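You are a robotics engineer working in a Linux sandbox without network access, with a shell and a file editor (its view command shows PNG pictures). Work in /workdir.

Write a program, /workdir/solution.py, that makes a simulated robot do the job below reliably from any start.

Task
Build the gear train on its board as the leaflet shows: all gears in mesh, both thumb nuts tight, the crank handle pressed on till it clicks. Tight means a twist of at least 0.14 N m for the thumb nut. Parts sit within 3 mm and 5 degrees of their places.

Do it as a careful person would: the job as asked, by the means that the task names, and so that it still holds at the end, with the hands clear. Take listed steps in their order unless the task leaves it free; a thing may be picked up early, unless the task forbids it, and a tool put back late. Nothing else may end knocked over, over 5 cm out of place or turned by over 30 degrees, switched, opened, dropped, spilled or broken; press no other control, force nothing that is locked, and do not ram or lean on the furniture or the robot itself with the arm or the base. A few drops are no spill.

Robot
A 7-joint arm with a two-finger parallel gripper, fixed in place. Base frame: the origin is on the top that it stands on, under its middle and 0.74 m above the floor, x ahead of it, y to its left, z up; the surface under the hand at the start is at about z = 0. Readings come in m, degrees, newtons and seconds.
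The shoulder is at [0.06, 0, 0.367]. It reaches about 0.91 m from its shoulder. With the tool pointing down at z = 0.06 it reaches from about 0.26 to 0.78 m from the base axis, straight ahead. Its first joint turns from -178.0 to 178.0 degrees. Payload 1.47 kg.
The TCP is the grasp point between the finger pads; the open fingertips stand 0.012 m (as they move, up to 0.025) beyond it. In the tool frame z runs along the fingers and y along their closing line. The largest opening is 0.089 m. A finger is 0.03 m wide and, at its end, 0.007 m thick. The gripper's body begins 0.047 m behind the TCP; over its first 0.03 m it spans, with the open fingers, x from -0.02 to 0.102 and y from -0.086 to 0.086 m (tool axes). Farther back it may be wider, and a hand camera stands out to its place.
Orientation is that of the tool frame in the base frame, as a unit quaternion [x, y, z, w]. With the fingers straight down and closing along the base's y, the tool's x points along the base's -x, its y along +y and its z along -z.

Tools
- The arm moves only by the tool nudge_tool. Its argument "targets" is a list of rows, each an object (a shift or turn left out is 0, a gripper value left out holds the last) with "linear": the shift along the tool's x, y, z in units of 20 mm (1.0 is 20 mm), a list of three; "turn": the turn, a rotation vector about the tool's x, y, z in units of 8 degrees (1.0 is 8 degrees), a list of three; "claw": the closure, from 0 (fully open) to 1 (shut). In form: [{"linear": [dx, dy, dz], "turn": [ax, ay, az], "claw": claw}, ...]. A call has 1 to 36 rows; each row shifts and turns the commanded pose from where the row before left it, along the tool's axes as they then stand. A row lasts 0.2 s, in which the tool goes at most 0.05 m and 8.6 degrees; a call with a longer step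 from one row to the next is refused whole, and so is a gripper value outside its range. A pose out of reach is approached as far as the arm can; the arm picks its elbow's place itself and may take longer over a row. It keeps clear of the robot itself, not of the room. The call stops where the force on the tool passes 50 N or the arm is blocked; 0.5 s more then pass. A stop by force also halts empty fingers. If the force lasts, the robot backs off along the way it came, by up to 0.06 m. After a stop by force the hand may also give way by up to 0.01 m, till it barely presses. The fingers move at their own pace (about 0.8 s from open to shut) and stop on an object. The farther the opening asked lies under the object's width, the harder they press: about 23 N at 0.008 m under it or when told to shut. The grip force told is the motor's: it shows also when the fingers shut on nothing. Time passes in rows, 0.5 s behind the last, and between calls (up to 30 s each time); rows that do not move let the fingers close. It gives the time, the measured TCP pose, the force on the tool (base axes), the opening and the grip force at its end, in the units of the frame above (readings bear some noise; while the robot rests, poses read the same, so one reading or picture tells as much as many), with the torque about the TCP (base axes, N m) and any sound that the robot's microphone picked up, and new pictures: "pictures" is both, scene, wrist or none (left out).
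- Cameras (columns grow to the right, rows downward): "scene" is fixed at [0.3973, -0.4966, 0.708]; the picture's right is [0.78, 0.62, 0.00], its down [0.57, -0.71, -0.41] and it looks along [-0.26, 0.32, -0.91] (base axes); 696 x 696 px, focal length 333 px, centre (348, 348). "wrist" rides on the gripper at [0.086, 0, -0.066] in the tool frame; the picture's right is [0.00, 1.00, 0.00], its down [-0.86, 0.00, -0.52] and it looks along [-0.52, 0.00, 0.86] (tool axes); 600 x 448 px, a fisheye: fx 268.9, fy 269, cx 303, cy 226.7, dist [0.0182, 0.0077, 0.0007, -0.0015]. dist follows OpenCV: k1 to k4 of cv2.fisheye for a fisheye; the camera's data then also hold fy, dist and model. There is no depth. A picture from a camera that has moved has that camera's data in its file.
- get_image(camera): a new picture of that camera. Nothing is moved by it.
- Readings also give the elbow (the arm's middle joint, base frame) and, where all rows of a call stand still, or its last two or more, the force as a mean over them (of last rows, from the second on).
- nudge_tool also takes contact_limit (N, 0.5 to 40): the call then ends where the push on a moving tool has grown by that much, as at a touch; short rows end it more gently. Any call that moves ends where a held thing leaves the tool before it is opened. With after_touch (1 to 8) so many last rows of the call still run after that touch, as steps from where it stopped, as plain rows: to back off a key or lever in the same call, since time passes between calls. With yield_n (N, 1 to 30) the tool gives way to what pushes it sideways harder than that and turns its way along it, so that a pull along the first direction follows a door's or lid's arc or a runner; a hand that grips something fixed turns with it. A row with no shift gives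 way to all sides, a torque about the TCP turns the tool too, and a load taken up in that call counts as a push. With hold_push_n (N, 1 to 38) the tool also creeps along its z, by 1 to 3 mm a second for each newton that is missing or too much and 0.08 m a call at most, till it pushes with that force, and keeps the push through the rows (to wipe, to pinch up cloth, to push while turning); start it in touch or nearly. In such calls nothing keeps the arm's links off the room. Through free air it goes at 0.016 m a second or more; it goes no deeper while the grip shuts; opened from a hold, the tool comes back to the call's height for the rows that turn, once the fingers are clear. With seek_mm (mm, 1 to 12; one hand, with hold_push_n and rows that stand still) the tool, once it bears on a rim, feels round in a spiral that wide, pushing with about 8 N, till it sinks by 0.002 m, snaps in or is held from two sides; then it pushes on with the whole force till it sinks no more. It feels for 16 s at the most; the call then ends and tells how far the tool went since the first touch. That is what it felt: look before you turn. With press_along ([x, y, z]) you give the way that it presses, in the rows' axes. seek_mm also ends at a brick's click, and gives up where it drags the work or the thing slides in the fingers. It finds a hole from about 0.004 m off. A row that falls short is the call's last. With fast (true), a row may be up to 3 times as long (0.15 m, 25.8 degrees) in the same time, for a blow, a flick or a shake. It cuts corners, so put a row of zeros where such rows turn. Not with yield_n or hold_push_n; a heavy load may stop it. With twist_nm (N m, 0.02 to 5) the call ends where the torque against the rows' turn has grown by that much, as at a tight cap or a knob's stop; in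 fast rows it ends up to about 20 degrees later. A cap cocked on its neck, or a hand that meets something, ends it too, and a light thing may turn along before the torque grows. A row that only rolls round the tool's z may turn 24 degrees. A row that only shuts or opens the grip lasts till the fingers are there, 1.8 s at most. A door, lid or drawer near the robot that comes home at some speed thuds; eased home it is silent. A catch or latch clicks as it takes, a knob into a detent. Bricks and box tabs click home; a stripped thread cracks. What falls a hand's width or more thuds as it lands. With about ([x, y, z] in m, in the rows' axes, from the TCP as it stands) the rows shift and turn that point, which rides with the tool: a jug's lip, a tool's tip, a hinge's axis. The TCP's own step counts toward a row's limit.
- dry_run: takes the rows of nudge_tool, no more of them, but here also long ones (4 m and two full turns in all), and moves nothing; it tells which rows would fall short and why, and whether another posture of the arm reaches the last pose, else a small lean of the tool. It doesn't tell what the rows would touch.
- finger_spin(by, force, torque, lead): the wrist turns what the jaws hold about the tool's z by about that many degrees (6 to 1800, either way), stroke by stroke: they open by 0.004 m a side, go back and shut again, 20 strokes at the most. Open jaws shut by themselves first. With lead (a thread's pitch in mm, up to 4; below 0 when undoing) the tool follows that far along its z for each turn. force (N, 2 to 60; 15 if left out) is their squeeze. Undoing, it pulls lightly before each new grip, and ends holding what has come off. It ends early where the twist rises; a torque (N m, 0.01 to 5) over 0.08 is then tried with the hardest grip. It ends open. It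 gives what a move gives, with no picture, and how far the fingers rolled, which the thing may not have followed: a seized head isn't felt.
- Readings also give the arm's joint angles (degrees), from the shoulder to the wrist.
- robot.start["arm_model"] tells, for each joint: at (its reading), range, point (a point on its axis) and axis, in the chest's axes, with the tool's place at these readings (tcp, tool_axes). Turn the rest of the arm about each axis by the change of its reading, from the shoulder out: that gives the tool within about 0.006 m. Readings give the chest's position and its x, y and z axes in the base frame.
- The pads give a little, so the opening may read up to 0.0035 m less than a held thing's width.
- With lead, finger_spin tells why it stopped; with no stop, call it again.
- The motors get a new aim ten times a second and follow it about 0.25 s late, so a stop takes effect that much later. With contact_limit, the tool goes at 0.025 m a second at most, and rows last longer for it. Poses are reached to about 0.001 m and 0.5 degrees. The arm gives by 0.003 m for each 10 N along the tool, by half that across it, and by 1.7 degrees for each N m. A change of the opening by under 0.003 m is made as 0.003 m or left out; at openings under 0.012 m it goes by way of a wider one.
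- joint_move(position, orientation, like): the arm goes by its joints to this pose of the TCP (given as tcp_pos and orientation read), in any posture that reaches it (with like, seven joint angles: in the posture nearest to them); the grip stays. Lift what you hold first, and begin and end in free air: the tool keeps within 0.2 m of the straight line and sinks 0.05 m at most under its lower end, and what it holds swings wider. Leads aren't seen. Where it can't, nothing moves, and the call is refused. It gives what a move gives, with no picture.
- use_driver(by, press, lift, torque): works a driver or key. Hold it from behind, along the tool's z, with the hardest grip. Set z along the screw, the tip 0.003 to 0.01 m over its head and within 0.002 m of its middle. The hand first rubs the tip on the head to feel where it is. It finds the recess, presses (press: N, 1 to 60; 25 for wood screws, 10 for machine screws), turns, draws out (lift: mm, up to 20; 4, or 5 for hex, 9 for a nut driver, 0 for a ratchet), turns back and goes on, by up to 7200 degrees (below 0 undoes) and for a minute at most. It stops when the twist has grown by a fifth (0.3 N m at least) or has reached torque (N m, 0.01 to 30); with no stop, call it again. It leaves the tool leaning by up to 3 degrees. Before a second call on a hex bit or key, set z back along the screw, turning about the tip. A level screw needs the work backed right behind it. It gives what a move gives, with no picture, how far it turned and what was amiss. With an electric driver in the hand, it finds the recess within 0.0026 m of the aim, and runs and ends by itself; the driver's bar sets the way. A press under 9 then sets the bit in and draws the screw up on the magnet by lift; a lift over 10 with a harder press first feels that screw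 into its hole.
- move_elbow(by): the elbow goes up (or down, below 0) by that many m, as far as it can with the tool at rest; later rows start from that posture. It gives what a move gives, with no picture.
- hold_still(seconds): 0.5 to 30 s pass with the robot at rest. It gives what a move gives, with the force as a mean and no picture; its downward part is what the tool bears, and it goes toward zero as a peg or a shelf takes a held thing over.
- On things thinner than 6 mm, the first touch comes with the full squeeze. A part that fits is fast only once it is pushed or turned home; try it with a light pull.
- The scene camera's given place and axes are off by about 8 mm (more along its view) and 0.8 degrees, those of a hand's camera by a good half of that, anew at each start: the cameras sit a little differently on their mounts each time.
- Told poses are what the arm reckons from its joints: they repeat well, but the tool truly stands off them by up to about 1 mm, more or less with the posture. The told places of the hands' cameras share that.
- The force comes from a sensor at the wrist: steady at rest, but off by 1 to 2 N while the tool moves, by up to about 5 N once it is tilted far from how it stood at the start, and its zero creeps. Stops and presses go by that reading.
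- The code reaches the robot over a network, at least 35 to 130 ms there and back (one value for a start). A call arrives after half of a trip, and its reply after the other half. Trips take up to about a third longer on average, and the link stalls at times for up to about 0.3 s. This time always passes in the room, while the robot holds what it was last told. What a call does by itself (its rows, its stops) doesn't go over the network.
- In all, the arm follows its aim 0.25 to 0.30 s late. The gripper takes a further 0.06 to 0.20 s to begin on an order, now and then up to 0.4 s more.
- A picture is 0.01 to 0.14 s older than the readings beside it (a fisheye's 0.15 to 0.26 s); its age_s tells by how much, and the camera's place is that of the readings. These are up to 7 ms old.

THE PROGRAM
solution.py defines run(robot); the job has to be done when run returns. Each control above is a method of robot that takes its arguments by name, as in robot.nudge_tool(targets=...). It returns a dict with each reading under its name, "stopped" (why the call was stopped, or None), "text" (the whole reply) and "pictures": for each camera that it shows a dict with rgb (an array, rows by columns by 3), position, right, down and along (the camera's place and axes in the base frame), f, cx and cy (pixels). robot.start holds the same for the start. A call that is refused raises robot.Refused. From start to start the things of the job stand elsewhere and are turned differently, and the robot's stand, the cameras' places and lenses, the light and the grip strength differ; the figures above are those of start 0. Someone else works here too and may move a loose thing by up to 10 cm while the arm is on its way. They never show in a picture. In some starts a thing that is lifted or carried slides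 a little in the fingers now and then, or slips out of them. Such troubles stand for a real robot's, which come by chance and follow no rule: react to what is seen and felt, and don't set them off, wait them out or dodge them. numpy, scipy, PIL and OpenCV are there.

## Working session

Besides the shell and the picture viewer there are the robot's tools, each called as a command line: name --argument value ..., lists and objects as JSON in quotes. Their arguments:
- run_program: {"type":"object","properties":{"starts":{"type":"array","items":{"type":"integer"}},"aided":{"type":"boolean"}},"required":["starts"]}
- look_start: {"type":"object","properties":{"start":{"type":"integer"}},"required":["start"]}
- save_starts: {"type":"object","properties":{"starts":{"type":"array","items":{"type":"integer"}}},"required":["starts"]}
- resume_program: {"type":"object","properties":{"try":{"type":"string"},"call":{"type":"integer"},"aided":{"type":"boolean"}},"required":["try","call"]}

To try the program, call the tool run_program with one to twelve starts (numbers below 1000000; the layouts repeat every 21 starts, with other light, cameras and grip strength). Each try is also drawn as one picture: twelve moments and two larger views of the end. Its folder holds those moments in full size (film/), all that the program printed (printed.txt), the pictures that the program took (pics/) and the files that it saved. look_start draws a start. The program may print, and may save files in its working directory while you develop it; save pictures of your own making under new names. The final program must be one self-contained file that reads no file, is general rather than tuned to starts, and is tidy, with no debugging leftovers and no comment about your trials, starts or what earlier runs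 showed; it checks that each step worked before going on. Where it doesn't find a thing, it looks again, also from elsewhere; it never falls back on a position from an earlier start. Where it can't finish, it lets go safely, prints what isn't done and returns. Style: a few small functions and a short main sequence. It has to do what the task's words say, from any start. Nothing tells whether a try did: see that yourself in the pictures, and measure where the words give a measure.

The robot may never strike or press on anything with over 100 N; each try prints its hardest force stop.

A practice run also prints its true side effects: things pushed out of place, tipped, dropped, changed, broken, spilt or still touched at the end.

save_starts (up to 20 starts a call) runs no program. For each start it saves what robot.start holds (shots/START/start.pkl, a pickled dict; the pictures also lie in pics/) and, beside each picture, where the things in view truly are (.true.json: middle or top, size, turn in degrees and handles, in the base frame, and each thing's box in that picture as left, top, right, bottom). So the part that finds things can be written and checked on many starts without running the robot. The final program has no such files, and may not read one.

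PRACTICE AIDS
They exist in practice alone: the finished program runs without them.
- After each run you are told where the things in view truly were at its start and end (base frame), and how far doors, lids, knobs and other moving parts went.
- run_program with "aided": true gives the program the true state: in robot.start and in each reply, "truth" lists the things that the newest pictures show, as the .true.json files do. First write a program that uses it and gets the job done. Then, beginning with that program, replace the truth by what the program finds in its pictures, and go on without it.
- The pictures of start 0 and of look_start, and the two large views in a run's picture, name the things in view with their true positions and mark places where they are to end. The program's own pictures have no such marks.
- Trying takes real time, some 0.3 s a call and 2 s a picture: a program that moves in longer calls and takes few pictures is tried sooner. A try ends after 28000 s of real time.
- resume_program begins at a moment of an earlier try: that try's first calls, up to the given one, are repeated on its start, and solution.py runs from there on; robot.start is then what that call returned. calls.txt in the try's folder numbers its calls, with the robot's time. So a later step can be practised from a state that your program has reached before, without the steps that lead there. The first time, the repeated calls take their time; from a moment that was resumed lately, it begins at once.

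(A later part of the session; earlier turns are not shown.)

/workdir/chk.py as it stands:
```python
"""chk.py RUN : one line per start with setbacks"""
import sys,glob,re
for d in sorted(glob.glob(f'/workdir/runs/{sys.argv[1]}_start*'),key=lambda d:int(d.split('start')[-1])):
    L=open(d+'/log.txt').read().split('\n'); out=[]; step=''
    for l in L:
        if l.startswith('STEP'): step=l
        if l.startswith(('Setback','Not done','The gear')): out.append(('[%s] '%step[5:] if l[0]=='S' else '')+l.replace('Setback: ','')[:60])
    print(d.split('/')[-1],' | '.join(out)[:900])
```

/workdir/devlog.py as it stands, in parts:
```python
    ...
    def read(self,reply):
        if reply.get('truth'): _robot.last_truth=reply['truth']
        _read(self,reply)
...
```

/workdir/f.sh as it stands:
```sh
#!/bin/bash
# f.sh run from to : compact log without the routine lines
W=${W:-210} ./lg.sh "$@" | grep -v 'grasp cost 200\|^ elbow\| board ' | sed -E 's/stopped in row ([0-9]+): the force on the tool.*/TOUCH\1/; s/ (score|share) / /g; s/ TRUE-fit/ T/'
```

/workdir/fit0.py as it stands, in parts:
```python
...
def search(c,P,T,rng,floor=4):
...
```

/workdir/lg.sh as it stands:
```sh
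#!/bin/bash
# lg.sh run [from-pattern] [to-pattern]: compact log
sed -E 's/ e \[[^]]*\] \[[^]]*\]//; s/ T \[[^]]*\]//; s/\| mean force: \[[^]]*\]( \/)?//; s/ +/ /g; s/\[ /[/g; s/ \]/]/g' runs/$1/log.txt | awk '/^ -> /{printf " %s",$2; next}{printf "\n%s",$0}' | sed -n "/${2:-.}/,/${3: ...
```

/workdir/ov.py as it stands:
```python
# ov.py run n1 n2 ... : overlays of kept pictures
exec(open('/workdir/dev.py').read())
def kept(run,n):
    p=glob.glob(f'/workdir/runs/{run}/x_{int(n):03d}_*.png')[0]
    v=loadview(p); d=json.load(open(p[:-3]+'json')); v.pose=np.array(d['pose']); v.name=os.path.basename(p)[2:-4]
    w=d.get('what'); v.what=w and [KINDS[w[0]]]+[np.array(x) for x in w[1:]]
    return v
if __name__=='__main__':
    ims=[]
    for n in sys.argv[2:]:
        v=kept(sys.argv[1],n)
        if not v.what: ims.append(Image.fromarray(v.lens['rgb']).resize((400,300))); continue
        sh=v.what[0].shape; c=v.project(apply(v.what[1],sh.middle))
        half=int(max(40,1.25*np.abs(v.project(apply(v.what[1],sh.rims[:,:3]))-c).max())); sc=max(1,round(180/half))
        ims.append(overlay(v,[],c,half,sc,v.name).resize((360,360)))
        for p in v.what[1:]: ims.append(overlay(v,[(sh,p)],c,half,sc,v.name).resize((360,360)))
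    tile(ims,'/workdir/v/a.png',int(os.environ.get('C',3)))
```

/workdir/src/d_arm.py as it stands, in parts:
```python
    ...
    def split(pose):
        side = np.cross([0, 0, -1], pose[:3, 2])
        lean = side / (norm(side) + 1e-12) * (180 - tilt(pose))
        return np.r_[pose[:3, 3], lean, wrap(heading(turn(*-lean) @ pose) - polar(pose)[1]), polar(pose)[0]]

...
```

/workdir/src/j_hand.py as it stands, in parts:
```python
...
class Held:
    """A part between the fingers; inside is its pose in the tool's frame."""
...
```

```bash
cd /workdir
python chk.py 021 | cut -c1-700; W=250 ./f.sh 021_start15 'STEP pinion 0 0' | head -60
```

```text
021_start1 [green gear 3 0 t 371.8] the green gear is not in the fingers | The gear train is built.
021_start3 [long spacer 4 0 t 225.0] the long spacer is not in the fingers | [medium spacer 1 0 t 507.6] the medium spacer does not go onto its shaft | The gear train is built.
021_start6 [medium spacer 3 0 t 153.4] the way is barred | [long spacer 4 0 t 203.9] the long spacer is not in the fingers | [medium spacer 1 0 t 481.7] the way is barred | [medium spacer 1 1 t 497.8] the medium spacer cannot be grasped where it is | [medium spacer 1 2 t 505.6] the medium spacer cannot be grasped where it is | [medium spacer 1 3 t 511.1] the medium spacer cannot be grasped where it is | [medium spacer 1 4 t 516.6] the way is barred | [medium spacer 1 5 t 528.7] the medium spacer cannot be grasped where it is | [medium spacer 1 6 t 536.4] the medium spacer cannot be grasped where it is | [medium spacer 1 7 t 541.5] the medium spacer cannot be grasped where it is | Not done: m
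021_start7 [bridge bar 2 0 t 535.6] the way is barred | [bridge bar 2 1 t 570.0] the way is barred | [thumb nut 3 0 t 859.1] the way is barred | [thumb nut 3 1 t 870.8] the way is barred | [handle 0 0 t 1142.5] the handle is not in its place | [handle 0 1 t 1372.4] the handle is not in the fingers | [handle 0 2 t 1613.0] the handle cannot be grasped where it is | [handle 0 3 t 1655.4] the handle cannot be grasped where it is | [handle 0 4 t 1699.6] the handle cannot be grasped where it is | [handle 0 5 t 1740.0] the handle is not in the fingers | [handle 0 6 t 1816.2] the handle is not in the fingers | [handle 0 7 t 2036.2] no handle was found | Not done: handle, pointer
021_start10 [blue gear 1 0 t 282.9] the blue gear is not in the fingers | [blue gear 1 1 t 303.4] no blue gear was found | [blue gear 1 2 t 375.2] no blue gear was found | [blue gear 1 3 t 443.6] no blue gear was found | [blue gear 1 4 t 535.9] no blue gear was found | [blue gear 1 5 t 726.0] no blue gear was found | [blue gear 1 6 t 806.5] no blue gear was found | [blue gear 1 7 t 900.8] no blue gear was found | Not done: blue gear, red gear, green gear, output gear, medi
021_start14 [pinion 0 0 t 250.3] the pinion has slid in the fingers | [pointer 4 0 t 1307.2] the pointer does not go onto its shaft | [pointer 4 1 t 1398.5] the pointer does not go onto its shaft | [pointer 4 2 t 1488.8] the pointer does not go onto its shaft | [pointer 4 3 t 1579.9] the pointer does not go onto its shaft | [pointer 4 4 t 1672.8] the pointer does not go onto its shaft | [pointer 4 5 t 1760.0] the pointer does not go onto its shaft | [pointer 4 6 t 1868.1] the pointer does not go onto its shaft | [pointer 4 7 t 1979.8] the pointer does not go onto its shaft | Not done: pointer
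021_start15 [pinion 0 0 t 245.3] the pinion is not in the fingers | [pinion 0 1 t 263.1] the pinion is not in the fingers | [pinion 0 2 t 328.3] the pinion is not in the fingers | [pinion 0 3 t 353.0] the way is barred | [pinion 0 4 t 357.6] the way is barred | [pinion 0 5 t 361.4] the pinion is not in the fingers | [pinion 0 6 t 388.1] the pinion is not in the fingers | [pinion 0 7 t 416.1] the pinion cannot be grasped where it is | Not done: pinion, blue gear, red gear, green gear, output ge
021_start18 
STEP pinion 0 0 t 245.3
 located pinion 0 0.79 0.63 [488.96 214.92 29.] 0.483208798658668 x_031_near
 grasp cost 9 (5, -26, 15.5)
 gripped t 260.4 p [488.7 214.7 74.5] F [-0.2, 0.2, 0.4] w 15.6 27.9 q [14, 31, 12, 122, -8, 32, 31] 
Setback: the pinion is not in the fingers
 t 263.1 p [477.4 205.8 144.2] F [-0.2, 0.4, 0.3] w 0.0 20.0 q [11, 20, 15, 125, -5, 41, 26] | stopped in row 4: the held thing left the tool; the commanded pose is now the measured one
STEP pinion 0 1 t 263.1
 located pinion 1 0.76 0.51 [542.21 276.95 13.18] -124.3096750137764 x_038_near
 grasp cost 88 (60, 0, 20)
 grasp cost 70 (60, 31, 20)
 grasp cost 77 (60, -122, 20)
 grasp cost 50 (0, -54, 58)
 gripped t 320.6 p [541.9 277.3 22.2] F [0.0, 0.1, 0.5] w 62.0 27.4 q [40, 47, -10, 105, 15, 30, 44] 
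Setback: the pinion is not in the fingers
 t 321.8 p [541.5 276.2 33.8] F [-0.1, 0.1, 0.1] w 62.0 28.1 q [40, 45, -11, 106, 14, 31, 44] | 
 lowered to 0.0, left 18.4 t 325.6 p [542. 276.9 22.3] F [-0.2, 0.1, 1.1] w 62.0 28.0 q [40, 47, -10, 105, 15, 30, 44] | TOUCH16
STEP pinion 0 2 t 328.3
 located pinion 1 0.76 0.53 [541.57 280.85 13.19] -123.08902367422839 x_039_near
 grasp cost 88 (60, 0, 20)
 grasp cost 70 (60, 31, 20)
 grasp cost 77 (60, -122, 20)
 grasp cost 50 (0, -53, 58)
 gripped t 345.2 p [541.6 280.6 22.8] F [0.0, 0.0, 0.6] w 61.6 28.2 q [39, 47, -9, 105, 14, 29, 44] 
Setback: the pinion is not in the fingers
 t 346.5 p [541.6 280.8 33.9] F [0.0, 0.1, 0.1] w 61.6 27.8 q [39, 45, -9, 105, 13, 30, 44] | 
 lowered to 0.0, left 18.2 t 350.3 p [542.4 280.9 22.8] F [-0.4, -0.3, 1.3] w 61.6 27.6 q [39, 47, -9, 105, 14, 30, 44] | TOUCH16
STEP pinion 0 3 t 353.0
 located pinion 1 0.78 0.53 [544.51 282.25 13.2] -117.06398514277566 x_040_near
 grasp cost 88 (60, 0, 20)
 grasp cost 70 (60, 31, 20)
 grasp cost 77 (60, -122, 20)
 grasp cost 50 (0, -47, 58)
Setback: the way is barred
 t 357.6 p [518.1 267.8 100.9] F [-0.1, 0.0, 0.5] w 88.9 0.1 q [29, 30, 1, 120, -1, 26, 1] 
STEP pinion 0 4 t 357.6
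 located pinion 1 0.78 0.53 [544.55 282.21 13.2] -117.23848193856068 x_041_near
 grasp cost 88 (60, 0, 20)
 grasp cost 70 (60, 31, 20)
 grasp cost 77 (60, -122, 20)
 grasp cost 50 (0, -47, 58)
Setback: the way is barred
 t 361.4 p [521.3 269. 100.7] F [-0.2, 0.0, 0.5] w 88.9 0.0 q [29, 30, 1, 119, -1, 26, 1] 
STEP pinion 0 5 t 361.4
 located pinion 1 0.78 0.51 [544.54 282.2 13.2] -117.1317426212828 x_042_near
 grasp cost 88 (60, 0, 20)
 grasp cost 70 (60, 31, 20)
 grasp cost 77 (60, -122, 20)
 grasp cost 57 (0, 113, 58)
 gripped t 380.2 p [544.7 281.9 22.2] F [-0.1, 0.1, 0.6] w 62.0 27.8 q [17, 48, 14, 103, -21, 32, -99] 
Setback: the pinion is not in the fingers
 t 381.4 p [543.7 282.1 34.] F [-0.4, -0.2, 0.1] w 62.0 27.5 q [16, 46, 15, 104, -20, 32, -99] | 
 lowered to 0.0, left 18.0 t 385.4 p [543.6 282.3 22.2] F [-0.5, 0.0, 1.6] w 62.0 27.7 q [16, 48, 14, 104, -21, 31, -98] | TOUCH16
STEP pinion 0 6 t 388.1
 located pinion 1 0.79 0.48 [543.72 285.69 13.19] -121.74492868059062 x_043_near
 grasp cost 88 (60, 0, 20)
 grasp cost 70 (60, 31, 20)
 grasp cost 77 (60, -122, 20)
 grasp cost 57 (0, 108, 58)
 gripped t 408.3 p [543.7 285.8 22.3] F [-0.2, 0.1, 0.8] w 61.6 27.5 q [18, 48, 13, 103, -19, 31, -96] 
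Setback: the pinion is not in the fingers
```

```bash
cd /workdir && cat > drops.py <<'E'
import glob,re,sys
for f in sorted(glob.glob('/workdir/runs/*/log.txt')):
    L=open(f).read().split('\n'); g=None; name=''
    for i,l in enumerate(L):
        if l.startswith('STEP'): name=l[5:22]
        m=re.search(r't ([\d.]+) p \[([^]]*)\]',l)
        if 'gripped' in l: g=m
        if 'left the tool' in l and m and g and f.split('/')[-2]>=sys.argv[1]:
            a=[float(x) for x in g.group(2).split()]; b=[float(x) for x in m.group(2).split()]
            print(f.split('/')[-2],name,'dt %.1f'%(float(m.group(1))-float(g.group(1))),'d',[round(y-x) for x,y in zip(a,b)],re.search(r'row \d+',l).group(0))
E
python drops.py 0; W=250 ./f.sh 021_start10 'STEP blue gear 1 0' 'STEP blue gear 1 2'
```

```text
020_start14 pinion 0 0 t 290. dt 2.6 d [-1, 1, 90] row 4
021_start10 blue gear 1 0 t 2 dt 3.6 d [-71, -135, 87] row 9
021_start15 pinion 0 0 t 245. dt 2.7 d [-11, -9, 70] row 4
STEP blue gear 1 0 t 282.9
 located blue gear 0 0.72 0.71 [382.98 123.43 11.] -16.562727036914996 x_033_near
 grasp cost 2 (0, 8, 33.3)
 gripped t 299.8 p [382.5 123. 36.] F [-0.1, 0.2, -0.2] w 33.5 28.1 q [12, 23, 5, 152, -18, 6, 6] 
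Setback: the blue gear is not in the fingers
 t 303.4 p [311.3 -11.6 122.9] F [-0.5, 0.2, -1.0] w 0.0 22.9 q [-9, -13, 8, 173, 6, 20, -5] | stopped in row 9: the held thing left the tool; the commanded pose is now the measured one
STEP blue gear 1 1 t 303.4
Setback: no blue gear was found
 t 375.2 p [68.6 303.6 181.5] F [0.1, -0.4, -0.9] w 88.3 0.1 q [72, -21, 19, 166, 13, 30, -9] 
STEP blue gear 1 2 t 375.2
```

```bash
cd /workdir && W=270 ./f.sh 021_start14 'STEP crank 0 0' 'STEP pointer 4 2' | cut -c1-230
```

```text
STEP crank 0 0 t 1035.4
 inspected pinion 0.53 [-0.05 -0. 0.23] yaw -3.7 T [-0.3 -0.2 0.3] tilt 0/0 x_064_seat
 located crank 0 0.85 0.73 [80.65 -136.69 10.47] -177.7080133237283 x_065_near
 grasp cost 77 (30, -6, 48)
 gripped t 1060.0 p [80.5 -140.8 29.1] F [0.1, -1.6, 1.2] w 48.4 27.5 q [-50, 22, -24, 163, 31, 30, -20] 
 lowered to -0.3, left 0.6 t 1071.5 p [119.8 -458.1 29.4] F [0.1, -1.1, 3.2] w 48.4 27.6 q [-79, 50, -6, 95, 9, 66, 0] | 
 located crank 0 0.83 0.77 [119.61 -453.48 10.49] -179.4556233634977 x_066_near
 grasp cost 21 (10, 82, 25)
 gripped t 1090.6 p [131.6 -453.6 28.5] F [0.4, -1.3, 0.5] w 24.4 27.4 q [-77, 35, -2, 126, -23, 22, -57] 
 in hand [0.7 0.65 0.54 0.49 0.54 0.5 0.52 0.22] [0.43 0.62 0.36] [0.01 0.36 0.33] swell -0.35 T [-0.6 -0.8 -0.6] tilt 2/0 x_067_held
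 lowered to 71.5, left 5.8 t 1103.4 p [260.3 -44.7 106.2] F [-0.2, -1.0, 1.6] w 24.4 27.7 q [-30, -15, 19, 178, 41, 24, 44] | TOUCH8
 in hand [0.74 0.64 0.53 0.54 0.57 0.31 0.54 0.21] [-0.1 -0.03 0.2] [0.03 0.43 0.34] swell -0.36 T [-0.3 -0.2 -1.1] tilt 2/1 x_068_held
 lowered to 71.5, left 5.0 t 1113.0 p [260.1 -44.9 105.6] F [-0.2, -1.2, 1.6] w 24.4 27.6 q [-30, -15, 18, 177, 41, 24, 42] | TOUCH8
 felt t 1122.1 p [259.9 -44.7 97.] F [0.0, -1.5, 1.0] w 24.4 28.0 q [-32, -11, 22, 177, 47, 20, 39] the tool went since the first touch: [-0.0001, -0.0001, -0.0087] / stopped in row 3: it sank and bears again, or is held from two 
 lowered to 72.0, left -4.1 t 1122.1 p [259.9 -44.7 97.] F [0.0, -1.5, 1.0] w 24.4 28.0 q [-32, -11, 22, 177, 47, 20, 39] the tool went since the first touch: [-0.0001, -0.0001, -0.0087] / stopped in row 3: it sank and bears again
 lowered to 68.0, left -0.1 t 1122.1 p [259.9 -44.7 97.] F [0.0, -1.5, 1.0] w 24.4 28.0 q [-32, -11, 22, 177, 47, 20, 39] the tool went since the first touch: [-0.0001, -0.0001, -0.0087] / stopped in row 3: it sank and bears again
 inspected crank 0.67 [-0.06 -0. 0.15] yaw 177.6 T [-0.8 0.4 -0.3] tilt 4/0 x_069_seat
STEP handle 0 0 t 1131.3
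 inspected crank 0.61 [-0.08 -0.01 0.01] yaw 177.4 T [-0.9 0.3 -0.4] tilt 4/0 x_070_seat
 located handle 1 0.80 0.73 [262.24 -430.23 8.5] 118.80930353854059 x_071_near x_072_hole
 hole 0 0.98810536
 grasp cost 78 (60, 77, 17)
 grasp cost 79 (60, 107, 17)
 grasp cost 81 (30, -44, 17)
 grasp cost 80 (30, -15, 17)
 grasp cost 80 (30, 15, 17)
 grasp cost 81 (30, 44, 17)
 grasp cost 79 (60, -107, 17)
 grasp cost 78 (60, -77, 17)
 grasp cost 73 (60, 16, 17)
 grasp cost 75 (60, 47, 17)
 grasp cost 2 (0, 5, 17)
 gripped t 1161.3 p [261.8 -428. 26.6] F [0.2, -1.4, 1.2] w 16.8 28.3 q [-74, 36, 8, 125, -13, 20, 5] 
 lowered to 8.2, left 0.5 t 1169.6 p [177.3 -442.7 26.9] F [0.1, -1.6, 0.9] w 16.8 27.8 q [-83, 35, 7, 128, -12, 18, -6] | 
 located handle 1 0.82 0.80 [174.34 -446.34 8.5] 119.937853187104 x_073_near
 hole 0 1.0838242
 grasp cost 79 (60, 89, 17)
 grasp cost 81 (60, 119, 17)
 grasp cost 81 (30, -32, 17)
 grasp cost 79 (30, -3, 17)
 grasp cost 80 (30, 26, 17)
 grasp cost 81 (60, -125, 17)
 grasp cost 79 (60, -95, 17)
 grasp cost 82 (60, -65, 17)
 grasp cost 94 (30, 146, 17)
 grasp cost 79 (60, -3, 17)
 grasp cost 75 (60, 28, 17)
 grasp cost 78 (60, 59, 17)
 grasp cost 1 (0, 15, 17)
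 gripped t 1197.8 p [172.9 -443.8 26.2] F [0.1, -1.5, 0.9] w 16.8 28.3 q [-77, 34, 1, 129, -2, 17, -13] 
 lowered to 8.2, left -0.1 t 1206.3 p [83.2 -457.3 26.] F [0.0, -1.3, 1.5] w 16.8 27.5 q [-82, 35, -4, 129, 8, 17, -2] | 
 located handle 1 0.74 0.69 [81.88 -460.04 8.5] 89.93388182066161 x_075_near x_076_hole
 hole 0 0.99660295
 grasp cost 68 (55, -2, 17)
 gripped t 1232.9 p [84.5 -442.5 30.] F [0.3, -1.4, 0.9] w 17.2 27.8 q [-93, 35, 6, 146, -176, 55, 175] 
 unwind [-98.6 33.2 11.2 146.7 -174.2 54.9 171.4] True
 lowered to 0.6, left 1.8 t 1247.4 p [184.7 -465.2 32.4] F [-0.1, -0.2, 5.9] w 16.8 28.1 q [-62, 59, -18, 80, 14, 79, -9] | 
 located handle 0 0.74 0.65 [178.56 -445.07 12.85] 0.0 x_077_near
 hole 25.7 0.99930125
 grasp cost 5 (5, 0, 17)
 gripped t 1266.6 p [178.7 -445.2 38.7] F [0.0, -1.6, 1.0] w 16.8 27.9 q [-56, 36, -17, 123, 22, 29, -16] 
 in hand [0.73 0.6 0.61 0.63 0.57 0.61 0.43 0.3] [1.02 -0.1 0.28] [-0.1 0.32 0.26] swell -0.02 T [-1. 0.1 0.4] tilt 0/0 x_078_held
 lowered to 81.0, left -0.2 t 1278.0 p [260.6 -15.2 119.9] F [0.1, -2.0, 0.6] w 16.8 27.6 q [-2, -20, -4, 178, -3, 28, 0] | 
 lowered to 81.0, left -0.2 t 1278.0 p [260.6 -15.2 119.9] F [0.1, -2.0, 0.6] w 16.8 27.6 q [-2, -20, -4, 178, -3, 28, 0] | 
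 lowered to 77.0, left 3.5 t 1279.5 p [261. -15.2 119.6] F [0.0, -1.7, 1.8] w 16.8 27.6 q [-2, -20, -4, 178, -3, 28, 0] | TOUCH4
 HEARD 'snap' t 1295.2 p [279.3 -0.8 123.2] F [-0.7, 1.6, 5.6] w 0.0 22.7 q [3, -21, -5, 179, -4, 22, -10] | heard: snap / TOUCH31
 pressed 24 lean 0 yaw -75 t 1295.2 p [279.3 -0.8 123.2] F [-0.7, 1.6, 5.6] w 0.0 22.7 q [3, -21, -5, 179, -4, 22, -10] | heard: snap / TOUCH31
 pressed 8 lean 5 yaw -90 t 1305.9 p [248.6 -51. 104.9] F [0.2, -1.8, 1.3] w 0.0 23.1 q [-10, -17, -7, 180, -9, 21, -6] | TOUCH10
STEP pointer 4 0 t 1307.2
 inspected output gear 0.73 [0.02 -0.02 -0.18] yaw 62.5 T [-0.1 0.8 -0.7] tilt 0/0 x_079_seat
 located pointer 0 0.76 0.82 [461.52 -416.96 4.79] 18.098150734974013 x_080_near
 grasp cost 18 (0, -115, 25)
 gripped t 1331.5 p [450.2 -421.1 26.7] F [0.4, -1.6, 0.8] w 24.4 28.1 q [-37, 48, -10, 100, 14, 32, 106] 
 in hand [0.86 0.75 0.66 0.67 0.66 0.67 0.65 0.64] [0.06 0.15 0.15] [-0.04 -0.41 -0.48] swell -0.15 T [0.2 0.4 -0.2] tilt 0/1 x_081_held
 lowered to 71.5, left 5.5 t 1350.7 p [260.4 -255.6 103.9] F [-0.2, -1.6, 1.4] w 24.4 27.9 q [-98, 6, 43, 158, -13, 19, -134] | TOUCH7
 in hand [0.86 0.77 0.66 0.67 0.66 0.67 0.67 0.64] [0.04 0.01 0.15] [-0.01 -0.33 0.08] swell -0.16 T [0.7 -0.1 -1.1] tilt 0/1 x_082_held
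 lowered to 71.5, left 5.8 t 1361.2 p [260. -255.6 104.3] F [0.0, -1.5, 1.5] w 24.4 28.1 q [-98, 6, 43, 158, -13, 18, -135] | TOUCH7
 felt t 1365.0 p [258.7 -255.9 104.6] F [0.8, -1.4, 1.3] w 24.4 27.9 q [-98, 6, 43, 158, -11, 18, -137] the tool went since the first touch: [-0.0014, -0.0005, 0.0006] / stopped in row 3: it sank and bears again, or is held from t
 in hand [0.87 0.79 0.69 0.69 0.67 0.66 0.69 0.67] [-0.12 0.07 0.12] [0. -0.22 0.28] swell -0.21 T [0.2 -0.2 -1.3] tilt 1/0 x_083_held
 lowered to 71.5, left 5.2 t 1375.9 p [260.1 -255.6 103.8] F [0.0, -1.5, 1.7] w 24.4 28.1 q [-98, 6, 42, 158, -12, 19, -137] | TOUCH9
 felt t 1384.6 p [258.3 -255.7 104.7] F [1.1, -1.1, 1.6] w 24.4 28.0 q [-98, 6, 43, 158, -8, 18, -139] the tool went since the first touch: [-0.0017, -0.0003, 0.0007] / stopped in row 3: it sank and bears again, or is held from tw
Setback: the pointer does not go onto its shaft
 t 1385.8 p [258.4 -256. 113.] F [0.3, -1.6, 0.4] w 24.4 27.6 q [-99, 3, 45, 158, -3, 20, -143] | 
 lowered to -0.3, left 0.9 t 1396.0 p [247.5 -421.2 27.7] F [-0.1, -0.7, 4.3] w 24.4 27.8 q [-71, 34, 4, 129, -7, 16, -2] | 
STEP pointer 4 1 t 1398.5
 inspected output gear 0.75 [0.08 -0.06 0.] yaw 63.3 T [-0.1 0.7 -0.5] tilt 0/0 x_084_seat
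 located pointer 0 0.85 0.88 [240.97 -410.12 4.78] 120.44522280182687 x_085_near
 grasp cost 10 (0, 6, 25)
 gripped t 1417.5 p [246.7 -421. 26.6] F [0.3, -1.6, 1.0] w 24.4 27.7 q [-72, 35, 5, 128, -10, 17, 0] 
 in hand [0.62 0.75 0.68 0.65 0.67 0.66 0.65 0.62] [0.54 0.01 1.15] [0.04 -0.34 0.69] swell 0.00 T [1. 0.1 -2.] tilt 0/0 x_086_held
 lowered to 71.5, left 4.5 t 1432.1 p [259.6 -256.1 103.8] F [0.0, -1.8, 1.5] w 24.4 28.5 q [-104, 7, 48, 158, -16, 18, -135] | TOUCH7
 in hand [0.83 0.74 0.66 0.65 0.68 0.65 0.61 0.65] [-0.24 0.02 -0.05] [-0.06 -0.28 -0.12] swell -0.03 T [1. -0. -1.5] tilt 1/0 x_087_held
 lowered to 71.5, left 4.4 t 1443.0 p [259.8 -256.5 103.6] F [0.2, -1.4, 2.1] w 24.4 27.8 q [-104, 7, 48, 158, -16, 19, -134] | TOUCH9
 felt t 1457.2 p [259.2 -254.6 104.4] F [0.5, -2.1, 1.8] w 24.4 27.6 q [-103, 6, 48, 159, -16, 17, -133] the tool went since the first touch: [-0.0005, 0.0018, 0.0011] / stopped in row 3: it sank and bears again, or is held from t
 in hand [0.84 0.74 0.68 0.63 0.67 0.63 0.66 0.64] [-0.07 0.05 0.] [-0.02 -0.21 -0.14] swell -0.03 T [1. 0.6 -1.9] tilt 1/0 x_088_held
 lowered to 71.5, left 4.3 t 1467.9 p [260.1 -256.5 103.5] F [-0.4, -1.6, 2.1] w 24.4 27.8 q [-102, 7, 47, 158, -15, 19, -135] | TOUCH8
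 felt t 1474.6 p [260.7 -255.7 104.8] F [-0.3, -1.8, 1.5] w 24.4 28.1 q [-103, 7, 48, 158, -12, 19, -137] the tool went since the first touch: [0.0007, 0.0006, 0.0013] / stopped in row 3: it sank and bears again, or is held from t
Setback: the pointer does not go onto its shaft
 t 1475.9 p [261.2 -255.2 112.7] F [0.0, -1.5, 0.6] w 24.4 28.0 q [-104, 4, 51, 158, -6, 20, -141] | 
 lowered to -0.3, left 1.4 t 1486.3 p [300.3 -415.1 28.8] F [0.0, -1.3, 3.2] w 24.4 27.9 q [-67, 36, 6, 125, -11, 19, 7] | 
STEP pointer 4 2 t 1488.8
```

```bash
cd /workdir && W=200 ./f.sh 021_start14 'STEP pinion 0 0' 'STEP medium spacer 1 0' | grep -v 'lowered to .* left -\?0\.'; grep -h 'inspected \(output\|pinion\|crank\|pointer\)' runs/021_start{1,3,7}/log.txt | cut -c1-100
```

```text
STEP pinion 0 0 t 250.3
 located pinion 0 0.83 0.45 [418.7 -50.34 28.96] 13.781926750718164 x_031_near
 grasp cost 8 (5, 22, 15.5)
 gripped t 266.9 p [418.8 -51. 73.5] F [0.2, 0.0, -0.1] w 18.0 27.8 q [-25, 18, 15, 146, -18, 22, -7] 
Setback: the pinion has slid in the fingers
 t 268.1 p [417.1 -48.2 86.] F [0.1, -0.1, -0.6] w 18.0 28.0 q [-26, 15, 17, 147, -16, 24, -9] | 
STEP pinion 0 1 t 279.5
 located pinion 0 0.78 0.67 [516.96 151.14 28.98] -16.73882871489941 x_032_near
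 grasp cost 9 (5, 25, 15.5)
 gripped t 292.5 p [517.1 152.2 74.2] F [0.1, -0.1, 0.2] w 15.6 27.2 q [6, 32, 12, 120, -15, 34, -13] 
 in hand [0.73 0.62 0.37 0.25 0.27 0.21 0.2 0.11] [-1. 0.7 -0.25] [-0.39 -0.23 -1.17] swell 0.11 T [1.1 0. -0.6] tilt 1/0 x_033_held
 inspected pinion 0.68 [-0.02 0. 0.18] yaw 2.5 T [-0.3 -0.2 0.2] tilt 0/0 x_034_seat
STEP blue gear 1 0 t 317.4
 located blue gear 0 0.73 0.73 [435.2 291.61 11.03] -7.783109948870111 x_035_near
 grasp cost 3 (0, -1, 33.3)
 gripped t 332.7 p [435.6 291.7 34.7] F [-0.1, 0.0, 0.4] w 33.6 28.4 q [30, 35, 7, 125, -12, 21, 9] 
 in hand [0.58 0.49 0.38 0.38 0.29 0.38 0.31 0.1] [0.37 -0.19 0.11] [0.26 0.78 0.16] swell -0.06 T [-0.5 0.1 -0.2] tilt 0/1 x_036_held
 inspected blue gear 0.62 [-0.09 0.02 -0.4] yaw -18.4 T [-0.3 0.4 -0.4] tilt 0/0 x_037_seat
STEP red gear 2 0 t 362.6
 located red gear 0 0.69 0.62 [170.25 131.08 10.95] -7.223013668547461 x_038_near
 grasp cost 19 (10, -42, 33.3)
 gripped t 378.8 p [170.1 130.8 38.3] F [-0.1, 0.5, 2.1] w 33.6 28.0 q [32, 13, 25, 174, 53, 2, -4] 
 in hand [0.42 0.32 0.23 0.4 0.14 0.4 0.16 0.41] [-0.62 0.23 -0.46] [-0.23 -0.09 -0.76] swell 0.26 T [0.9 -0.4 3.1] tilt 16/0 x_039_held
 lowered to 32.5, left 2.9 t 398.1 p [259.8 -151.7 73.2] F [1.1, -0.3, 0.9] w 33.6 28.0 q [-24, 5, -12, 166, 36, 17, 28] | TOUCH11
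 lowered to 32.5, left 2.8 t 400.5 p [259.7 -151.8 73.1] F [0.7, -0.4, 1.1] w 33.6 27.8 q [-24, 5, -12, 165, 35, 18, 25] | TOUCH4
 lowered to 32.5, left 2.8 t 402.7 p [259.8 -151.7 73.1] F [0.0, 0.0, 1.3] w 33.6 27.8 q [-24, 5, -12, 166, 37, 17, 29] | TOUCH3
 lowered to 32.5, left 2.8 t 405.1 p [260. -151.7 73.1] F [0.7, -0.1, 1.1] w 33.6 28.3 q [-24, 6, -12, 165, 32, 18, 25] | TOUCH4
 lowered to 32.5, left 2.8 t 407.2 p [259.6 -151.6 73.1] F [-0.1, -0.1, 0.9] w 33.6 27.9 q [-24, 5, -11, 166, 39, 16, 30] | TOUCH2
 inspected red gear 0.66 [0.07 0.09 -0.05] yaw -23.7 T [-0.3 0.7 -0.5] tilt 0/0 x_040_seat
STEP green gear 3 0 t 416.6
 located green gear 0 0.79 0.69 [218.52 300.81 11.] 17.498737074621133 x_041_near
 grasp cost 2 (0, 0, 33.3)
 gripped t 433.9 p [219.1 300.7 36.3] F [0.3, -0.3, 0.7] w 33.6 27.8 q [50, 23, 6, 152, -26, 6, 20] 
 in hand [0.62 0.52 0.42 0.41 0.41 0.41 0.32 0.1] [-0.23 0.26 -0.16] [-0.22 0.78 0.35] swell 0.01 T [-0.2 -0.8 -0.3] tilt 0/1 x_042_held
 inspected green gear 0.67 [0.03 0.03 -0.45] yaw -20.6 T [-0.1 0.2 -0.4] tilt 0/0 x_043_seat
STEP output gear 4 0 t 461.2
 located output gear 0 0.72 0.73 [393.12 101.69 12.] 2.2972412972497045 x_044_near
 grasp cost 3 (0, -15, 15.5)
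 gripped t 476.5 p [392.8 101.5 38.8] F [0.0, 0.0, 0.3] w 16.8 28.1 q [13, 22, 2, 152, -9, 5, 21] 
 in hand [0.74 0.63 0.53 0.53 0.53 0.53 0.42 0.18] [0.55 0.01 0.26] [0.45 0.62 -0.43] swell -0.15 T [0.1 0.1 0.] tilt 0/1 x_045_held
 inspected output gear 0.75 [0.06 0. -0.19] yaw 62.6 T [-0.1 0.8 -0.7] tilt 0/0 x_046_seat
STEP medium spacer 1 0 t 502.9
  inspected pinion share 0.64 [ 0.11 -0.    0.07] yaw -2.8 TRUE-fit [ 0.7 -0.7  0. ] tilt 0/0
  inspected output gear share 0.75 [ 0.02  0.01 -0.16] yaw 2.1 TRUE-fit [ 0.8  0.1 -0.7] tilt 0/0
  inspected pinion share 0.63 [0.03 0.04 0.15] yaw -0.5 TRUE-fit [ 0.6 -0.6  0.1] tilt 0/0
  inspected crank share 0.68 [-0.11 -0.02  0.83] yaw 177.7 TRUE-fit [-0.5 -1.1  0.4] tilt 3/0
  inspected crank share 0.66 [-0.08  0.01  0.68] yaw 177.8 TRUE-fit [-0.5 -1.   0.2] tilt 3/0
  inspected output gear share 0.74 [ 0.11 -0.02  0.43] yaw 2.1 TRUE-fit [ 0.9  0.  -0.2] tilt 0/0
  inspected pointer share 0.83 [ 0.08 -0.01 -0.21] yaw 3.3 TRUE-fit [ 0.8 -0.2 -1. ] tilt 0/0
  inspected pinion share 0.62 [-0.14  0.26  0.78] yaw 61.9 TRUE-fit [ 0.3 -1.5  0.7] tilt 0/0
  inspected output gear share 0.71 [-0.64  0.06 -0.11] yaw 3.1 TRUE-fit [-0.7 -0.2 -0.6] tilt 0/0
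  inspected pinion share 0.62 [-0.11  0.24  0.48] yaw 59.5 TRUE-fit [ 0.3 -1.6  0.4] tilt 0/0
  inspected crank share 0.63 [0.04 0.01 0.44] yaw 177.5 TRUE-fit [-0.3 -1.1  0. ] tilt 4/0
  inspected crank share 0.68 [0.06 0.01 0.24] yaw 177.2 TRUE-fit [-0.4 -1.1 -0.2] tilt 4/0
  inspected output gear share 0.70 [-0.68  0.07 -0.02] yaw 3.2 TRUE-fit [-0.7 -0.1 -0.5] tilt 0/0
  inspected pointer share 0.80 [-0.14  0.06  0.4 ] yaw 2.8 TRUE-fit [-0.3 -1.  -0.3] tilt 0/0
  inspected pinion share 0.61 [ 0.12  0.13 -0.44] yaw 117.3 TRUE-fit [ 0.6 -0.8 -0.5] tilt 0/0
  inspected output gear share 0.73 [ 0.02  0.03 -0.92] yaw 62.5 TRUE-fit [-0.3 -0.  -1.4] tilt 0/0
  inspected pinion share 0.60 [0.08 0.09 0.24] yaw 120.5 TRUE-fit [ 0.7 -0.9  0.2] tilt 0/0
  inspected crank share 0.62 [-0.09  0.01 -0.21] yaw 178.8 TRUE-fit [ 0.5 -0.5 -0.8] tilt 4/0
  inspected crank share 0.60 [-0.07  0.01 -0.21] yaw 178.9 TRUE-fit [ 0.5 -0.4 -0.8] tilt 4/0
  inspected crank share 0.37 [-0.04  0.   -0.26] yaw 175.0 TRUE-fit [ 2.3 11.6 28.1] tilt 0/0
  inspected crank share 0.21 [-0.01 -0.   17.63] yaw 177.3 TRUE-fit [  3.7 -11.7  46. ] tilt 0/0
  inspected crank share 0.33 [-0.02 -0.    1.99] yaw 177.6 TRUE-fit [13.8  3.6 29.4] tilt 0/0
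  inspected crank share 0.24 [-0.05 -0.01 -0.38] yaw 176.0 TRUE-fit [ 2.5 11.5 28. ] tilt 0/0
  inspected crank share 0.20 [-0.04  0.01  9.42] yaw 171.9 TRUE-fit [  4.  -11.5  37.7] tilt 0/0
  inspected crank share 0.22 [-0.    0.02 -0.43] yaw 177.2 TRUE-fit [13.4  3.6 27. ] tilt 0/0
  inspected crank share 0.22 [-0.03  0.01 16.91] yaw -176.1 TRUE-fit [ 5.5 11.8 45.1] tilt 0/0
  inspected crank share 0.21 [-0.02  0.01  9.55] yaw 173.2 TRUE-fit [  3.9 -11.5  37.9] tilt 0/0
  inspected crank share 0.27 [ 0.01  0.01 -0.12] yaw 177.5 TRUE-fit [13.5  3.8 27.3] tilt 0/0
  inspected crank share 0.21 [-0.04 -0.01 -0.41] yaw 175.6 TRUE-fit [ 2.5 11.6 28. ] tilt 0/0
  inspected crank share 0.25 [-0.03 -0.   -0.08] yaw 179.9 TRUE-fit [  1.5 -11.6  28.4] tilt 0/0
  inspected crank share 0.23 [-0.01 -0.01  2.28] yaw 177.5 TRUE-fit [13.8  3.6 29.6] tilt 0/0
  inspected crank share 0.25 [-0.04 -0.01 -0.26] yaw 176.0 TRUE-fit [ 2.6 11.6 28.1] tilt 0/0
  inspected crank share 0.24 [-0.02 -0.   -0.06] yaw 178.0 TRUE-fit [  1.9 -11.5  28.4] tilt 0/0
  inspected crank share 0.23 [-0.    0.01  9.25] yaw -177.4 TRUE-fit [14.5  2.6 36.7] tilt 0/0
  inspected crank share 0.22 [-0.05 -0.01 -0.62] yaw 176.4 TRUE-fit [ 2.5 11.6 27.7] tilt 0/0
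  inspected crank share 0.23 [-0.02 -0.   -0.27] yaw 179.4 TRUE-fit [  1.5 -11.5  28.2] tilt 0/0
  inspected crank share 0.29 [-0.    0.01 -0.56] yaw 179.8 TRUE-fit [13.6  3.1 26.9] tilt 0/0
  inspected crank share 0.28 [-0.03 -0.   -0.21] yaw 176.4 TRUE-fit [ 2.4 11.6 28.2] tilt 0/0
  inspected crank share 0.26 [-0.03  0.   -0.14] yaw -176.9 TRUE-fit [  1.1 -11.5  28.4] tilt 0/0
  inspected crank share 0.21 [-0.    0.01 -0.61] yaw 176.3 TRUE-fit [13.3  4.  26.8] tilt 0/0
```

```bash
cd /workdir && W=250 ./f.sh 021_start7 'STEP handle 0 0' 'STEP handle 0 2' | grep -v 'grasp cost [6-9]. ([36]0' | cut -c1-215 | head -70;  W=350 ./f.sh 021_start7 'STEP bridge bar 2 0' 'STEP bridge bar 2 2'; W=350 ./f.sh 021_start7 'STEP thumb nut 3 0' 'STEP thumb nut 3 2'
```

```text
STEP handle 0 0 t 1142.5
 inspected crank 0.60 [-0.07 0.01 -0.21] yaw 178.9 T [0.5 -0.4 -0.8] tilt 4/0 x_077_seat
 located handle 1 0.80 0.73 [418.81 154.15 8.5] 142.99563097840894 x_078_near x_079_hole
 hole 0 0.5741282
 grasp cost 11 (0, 121, 17)
 gripped t 1167.8 p [419.3 153.2 26.2] F [1.1, 0.7, -0.3] w 16.8 27.9 q [3, 30, 14, 141, -36, 12, -93] 
 lowered to 8.2, left -0.0 t 1176.8 p [402.3 305.6 26.2] F [1.4, 0.6, -0.3] w 16.8 27.4 q [29, 35, 10, 128, -21, 18, -32] | 
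 located handle 1 0.88 0.74 [400.84 307.68 8.51] 89.68298023074601 x_080_near x_081_hole
 hole 0 0.37286562
 grasp cost 73 (55, 50, 17)
 gripped t 1203.4 p [400.6 290.7 28.8] F [1.1, 0.7, 0.0] w 16.8 28.0 q [-10, 46, 31, 131, 98, 32, -176] 
 unwind [-10.6 44. 32.1 132.1 97.4 32.3 -173.8] True
 lowered to 0.3, left -0.2 t 1218.5 p [409.8 437.1 30.3] F [1.3, 0.4, -0.5] w 16.8 27.9 q [53, 80, 1, 38, -5, 97, -6] | 
 located handle 0 0.73 0.80 [400.46 420.87 12.85] 0.0 x_082_near
 hole 25.7 0.9994945
 grasp cost 1 (0, -6, 17)
 gripped t 1236.0 p [400. 420.6 36.8] F [1.3, 0.7, -0.2] w 16.8 27.8 q [51, 42, 0, 110, 1, 28, 5] 
 in hand [0.8 0.71 0.6 0.61 0.55 0.53 0.5 0.26] [0. 0.35 0.03] [-0. 0.2 0.06] swell -0.17 T [-0.6 -0.5 -0.4] tilt 0/0 x_083_held
 lowered to 81.0, left -0.1 t 1247.4 p [260.3 435.1 117.7] F [1.1, 0.1, 1.9] w 16.8 27.9 q [59, 23, 6, 126, -3, 31, 8] | 
 lowered to 81.0, left -0.1 t 1247.4 p [260.3 435.1 117.7] F [1.1, 0.1, 1.9] w 16.8 27.9 q [59, 23, 6, 126, -3, 31, 8] | 
 lowered to 77.0, left 2.9 t 1248.9 p [260.5 436. 116.7] F [0.5, -0.5, 7.5] w 16.8 27.6 q [59, 23, 6, 126, -4, 31, 9] | 
 pressed 24 lean 0 yaw 0 t 1266.2 p [260.7 456.3 122.1] F [0.7, 4.5, 12.3] w 0.0 22.1 q [55, 25, 11, 123, -9, 33, -17] | 
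 pressed 36 lean 0 yaw 0 t 1278.7 p [260.3 457. 120.8] F [0.8, 4.2, 11.9] w 0.0 22.0 q [55, 25, 12, 122, -9, 33, -16] | 
 pressed 24 lean 0 yaw 0 t 1293.0 p [260.3 458.7 118.3] F [0.9, 7.3, 7.3] w 0.0 22.3 q [54, 26, 12, 122, -9, 32, -16] | 
 pressed 36 lean 0 yaw 0 t 1305.7 p [259.9 453. 111.5] F [1.5, 0.4, -0.4] w 0.0 23.0 q [54, 26, 12, 123, -10, 32, -16] | 
 pressed 24 lean 0 yaw 0 t 1321.2 p [259.4 448.2 111.5] F [1.3, 0.6, -0.6] w 0.0 22.6 q [54, 25, 12, 124, -10, 32, -16] | 
 pressed 36 lean 0 yaw 0 t 1333.8 p [259.7 447.7 111.6] F [1.2, 0.5, -0.5] w 0.0 22.4 q [55, 25, 11, 124, -9, 32, -17] | 
 pressed 8 lean 0 yaw 0 t 1345.3 p [258.7 396.4 103.5] F [1.2, 0.2, -0.2] w 0.0 22.8 q [52, 20, 11, 134, -9, 26, -19] | TOUCH12
 inspected handle 0.27 [0.01 0.02 -0.99] yaw 103.9 T [3.6 29.4 38.6] tilt 0/0 x_084_seat
 inspected handle 0.06 [-0. 0. -0.7] yaw 103.9 T [3.1 -29.3 39.] tilt 0/0 x_085_seat
 inspected handle 0.15 [-0. -0.01 -1.33] yaw 103.9 T [30.9 9.8 35.9] tilt 0/0 x_086_seat
Setback: the handle is not in its place
 t 1372.4 p [256.6 443.6 181.5] F [1.1, 0.5, -0.4] w 88.8 0.1 q [73, 13, -8, 128, 10, 36, 127] 
STEP handle 0 1 t 1372.4
 inspected crank 0.37 [-0.04 0. -0.26] yaw 175.0 T [2.3 11.6 28.1] tilt 0/0 x_087_seat
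 inspected crank 0.21 [-0.01 -0. 17.63] yaw 177.3 T [3.7 -11.7 46.] tilt 0/0 x_088_seat
 inspected crank 0.33 [-0.02 -0. 1.99] yaw 177.6 T [13.8 3.6 29.4] tilt 0/0 x_089_seat
 located handle 1 0.79 0.86 [253.95 449.04 26.5] 84.57114146117404 x_091_near x_092_hole
 hole 0 1.0078003
 grasp cost 69 (45, 18, 17)
 gripped t 1423.4 p [255.6 470.8 49.] F [1.3, 0.1, -0.4] w 16.4 27.5 q [71, 73, 3, 50, -12, 101, -10] 
 lowered to -0.3, left 2.2 t 1435.0 p [113.3 435.7 36.] F [0.5, -0.4, 2.4] w 16.4 27.3 q [48, 53, 18, 148, -24, -54, -31] | 
 located handle 0 0.73 0.81 [108.23 458.74 12.85] 0.0 x_093_near
 hole 25.7 1.0053151
 grasp cost 1 (0, 6, 17)
 gripped t 1453.8 p [108. 459. 36.5] F [1.2, 0.1, -0.2] w 16.8 27.7 q [85, 33, -1, 128, 3, 19, -8] 
 in hand [0.86 0.68 0.68 0.69 0.64 0.68 0.41 0.32] [0.72 0.43 0.27] [-0.08 0.27 0.03] swell -0.18 T [-1.2 -0.2 0.2] tilt 0/0 x_094_held
 lowered to 81.0, left 1.0 t 1464.8 p [260.5 435.1 118.8] F [1.2, 0.2, -0.4] w 16.8 27.6 q [75, 23, -10, 126, 9, 33, -1] | 
 lowered to 81.0, left -0.4 t 1465.7 p [260.6 435.1 117.4] F [1.1, 0.1, -0.4] w 16.8 27.7 q [75, 23, -10, 126, 9, 32, -1] | 
 lowered to 77.0, left 0.1 t 1467.1 p [260.5 434.8 113.9] F [1.3, 0.1, -0.5] w 16.8 27.7 q [75, 24, -10, 126, 9, 32, -1] | 
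 pressed 24 lean 0 yaw 0 t 1483.6 p [260.5 450.2 111.2] F [1.3, 0.2, -0.4] w 0.0 23.4 q [72, 25, -6, 123, 5, 32, -26] | 
 pressed 36 lean 0 yaw 0 t 1496.3 p [259.8 449.8 111.2] F [1.3, 0.0, -0.4] w 0.0 22.6 q [72, 25, -6, 123, 5, 32, -26] | 
 pressed 24 lean 0 yaw 0 t 1512.4 p [260.3 453.9 111.7] F [1.3, 0.0, -0.2] w 0.0 22.7 q [71, 26, -5, 123, 4, 31, -25] | 
 pressed 36 lean 0 yaw 0 t 1524.9 p [260.3 452.4 111.8] F [1.3, 0.3, -0.3] w 0.0 22.5 q [70, 25, -4, 123, 4, 32, -26] | 
 pressed 24 lean 0 yaw 0 t 1540.2 p [259.5 448.3 112.1] F [1.1, -0.1, 0.0] w 0.0 22.8 q [72, 25, -6, 124, 5, 32, -27] | 
 pressed 36 lean 0 yaw 0 t 1552.6 p [259.5 448.2 112.2] F [1.4, 0.1, -0.3] w 0.0 22.4 q [71, 25, -5, 124, 5, 32, -27] | 
 pressed 8 lean 0 yaw 0 t 1564.0 p [259.3 397.4 103.6] F [1.1, -0.2, -0.1] w 0.0 22.8 q [69, 20, -5, 134, 3, 26, -28] | TOUCH13
 inspected handle 0.11 [-0.01 0.01 16.46] yaw 58.9 T [5.3 29.3 56.1] tilt 0/0 x_095_seat
 inspected handle 0.05 [-0.01 -0. -1.54] yaw 58.9 T [2.9 -29.3 38.2] tilt 0/0 x_096_seat
 inspected handle 0.07 [0.01 -0.01 -1.67] yaw 58.9 T [31. 9.7 35.5] tilt 0/0 x_097_seat
 grasp cost 1 (0, -6, 17)
 gripped t 1611.7 p [260.2 433.8 116.1] F [1.0, 0.1, -0.4] w 0.0 22.7 q [78, 23, -12, 127, 8, 31, 0] 
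Setback: the handle is not in the fingers
 t 1613.0 p [260.1 433.7 128.] F [1.2, 0.3, -0.3] w 0.0 22.5 q [77, 21, -12, 127, 8, 32, 0] | 
STEP handle 0 2 t 1613.0
STEP bridge bar 2 0 t 535.6
 located bridge bar 0 0.63 0.31 [50.82 272.31 4.9] 19.24984039987931 x_053_near
 located bridge bar 0 0.57 0.25 [49.48 272.44 4.79] 30.39222216145531 x_054_near
 located bridge bar 0 0.63 0.85 [49.29 273.25 4.74] 21.752220278657354 x_055_near
 grasp cost 56 (0, -71, 22)
 unwind [87.7 -1.2 4.9 166.8 0.2 19.5 0.3] False
 cannot would fall short: row 7, 8 (row 7: the arm would meet the robot's body; short by 0.015 m and 0.0 degrees; no clear posture reaches the last pose from here; it does with the tool turned by [-8.0, -13.0, 0.0] degrees about the base axes)
Setback: the way is barred
 t 570.0 p [232.1 257.8 290.5] F [0.8, 0.1, -0.7] w 88.8 0.0 q [56, -30, 1, 150, 0, 59, 0] | 
STEP bridge bar 2 1 t 570.0
 located bridge bar 0 0.63 0.27 [49.4 273.4 4.79] 16.751841226430745 x_056_near
 located bridge bar 0 0.58 0.28 [49.14 272.45 4.77] 14.154260371262579 x_057_near
 located bridge bar 0 0.57 0.25 [49.88 272.74 4.81] 30.8092851466919 x_058_near
 located bridge bar 0 0.63 0.84 [49.37 273.29 4.76] 21.807504007900064 x_059_near
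 grasp cost 59 (0, 109, 22)
 unwind [142. -1.7 -51.1 166.5 -3.9 19.6 2.5] False
 cannot would fall short: row 13, 14 (row 13: the arm would meet the robot's body; short by 0.014 m and 0.0 degrees; no clear posture reaches the last pose from here; it does with the tool turned by [-15.0, -3.0, 0.0] degrees about the base axes)
Setback: the way is barred
 t 605.7 p [231.8 257.9 289.8] F [0.7, 0.1, -0.6] w 88.8 0.0 q [55, -30, 1, 151, 1, 59, -1] | 
STEP bridge bar 2 2 t 605.7
STEP thumb nut 3 0 t 859.1
 located thumb nut 0 0.75 0.85 [207.74 37.54 7.01] -15.068224825233777 x_067_near
 grasp cost 38 (0, -89, 25.5)
 unwind [46.9 -2. -33.1 166.2 -1.9 40.6 1.2] False
 cannot would fall short: row 9, 10, 11, 12, 13 (row 9: joint 4 at its end (1 is at the shoulder); short by 0.008 m and 3.0 degrees; no clear posture reaches the last pose from here; it does with the tool turned by [-4.0, 14.0, 0.0] degrees about the base axes)
Setback: the way is barred
 t 870.8 p [231.6 257.9 289.9] F [0.9, 0.4, -0.8] w 88.8 0.0 q [55, -30, 1, 151, 1, 59, -1] | 
STEP thumb nut 3 1 t 870.8
 located thumb nut 0 0.75 0.83 [207.58 37.61 7.01] -15.24456908827833 x_068_near
 grasp cost 38 (0, 90, 25.5)
 unwind [32.2 -1.8 -18.4 166.3 -0.9 40.4 0.6] False
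 cannot would fall short: row 6, 7, 8, 9 (row 6: joint 4 at its end (1 is at the shoulder); short by 0.029 m and 1.0 degrees; no clear posture reaches the last pose from here; it does with the tool turned by [-4.0, 15.0, 0.0] degrees about the base axes)
Setback: the way is barred
 t 880.5 p [231.4 258.5 289.6] F [0.8, 0.7, -0.9] w 88.8 0.1 q [54, -29, 2, 151, 1, 59, -1] | 
STEP thumb nut 3 2 t 880.5
```

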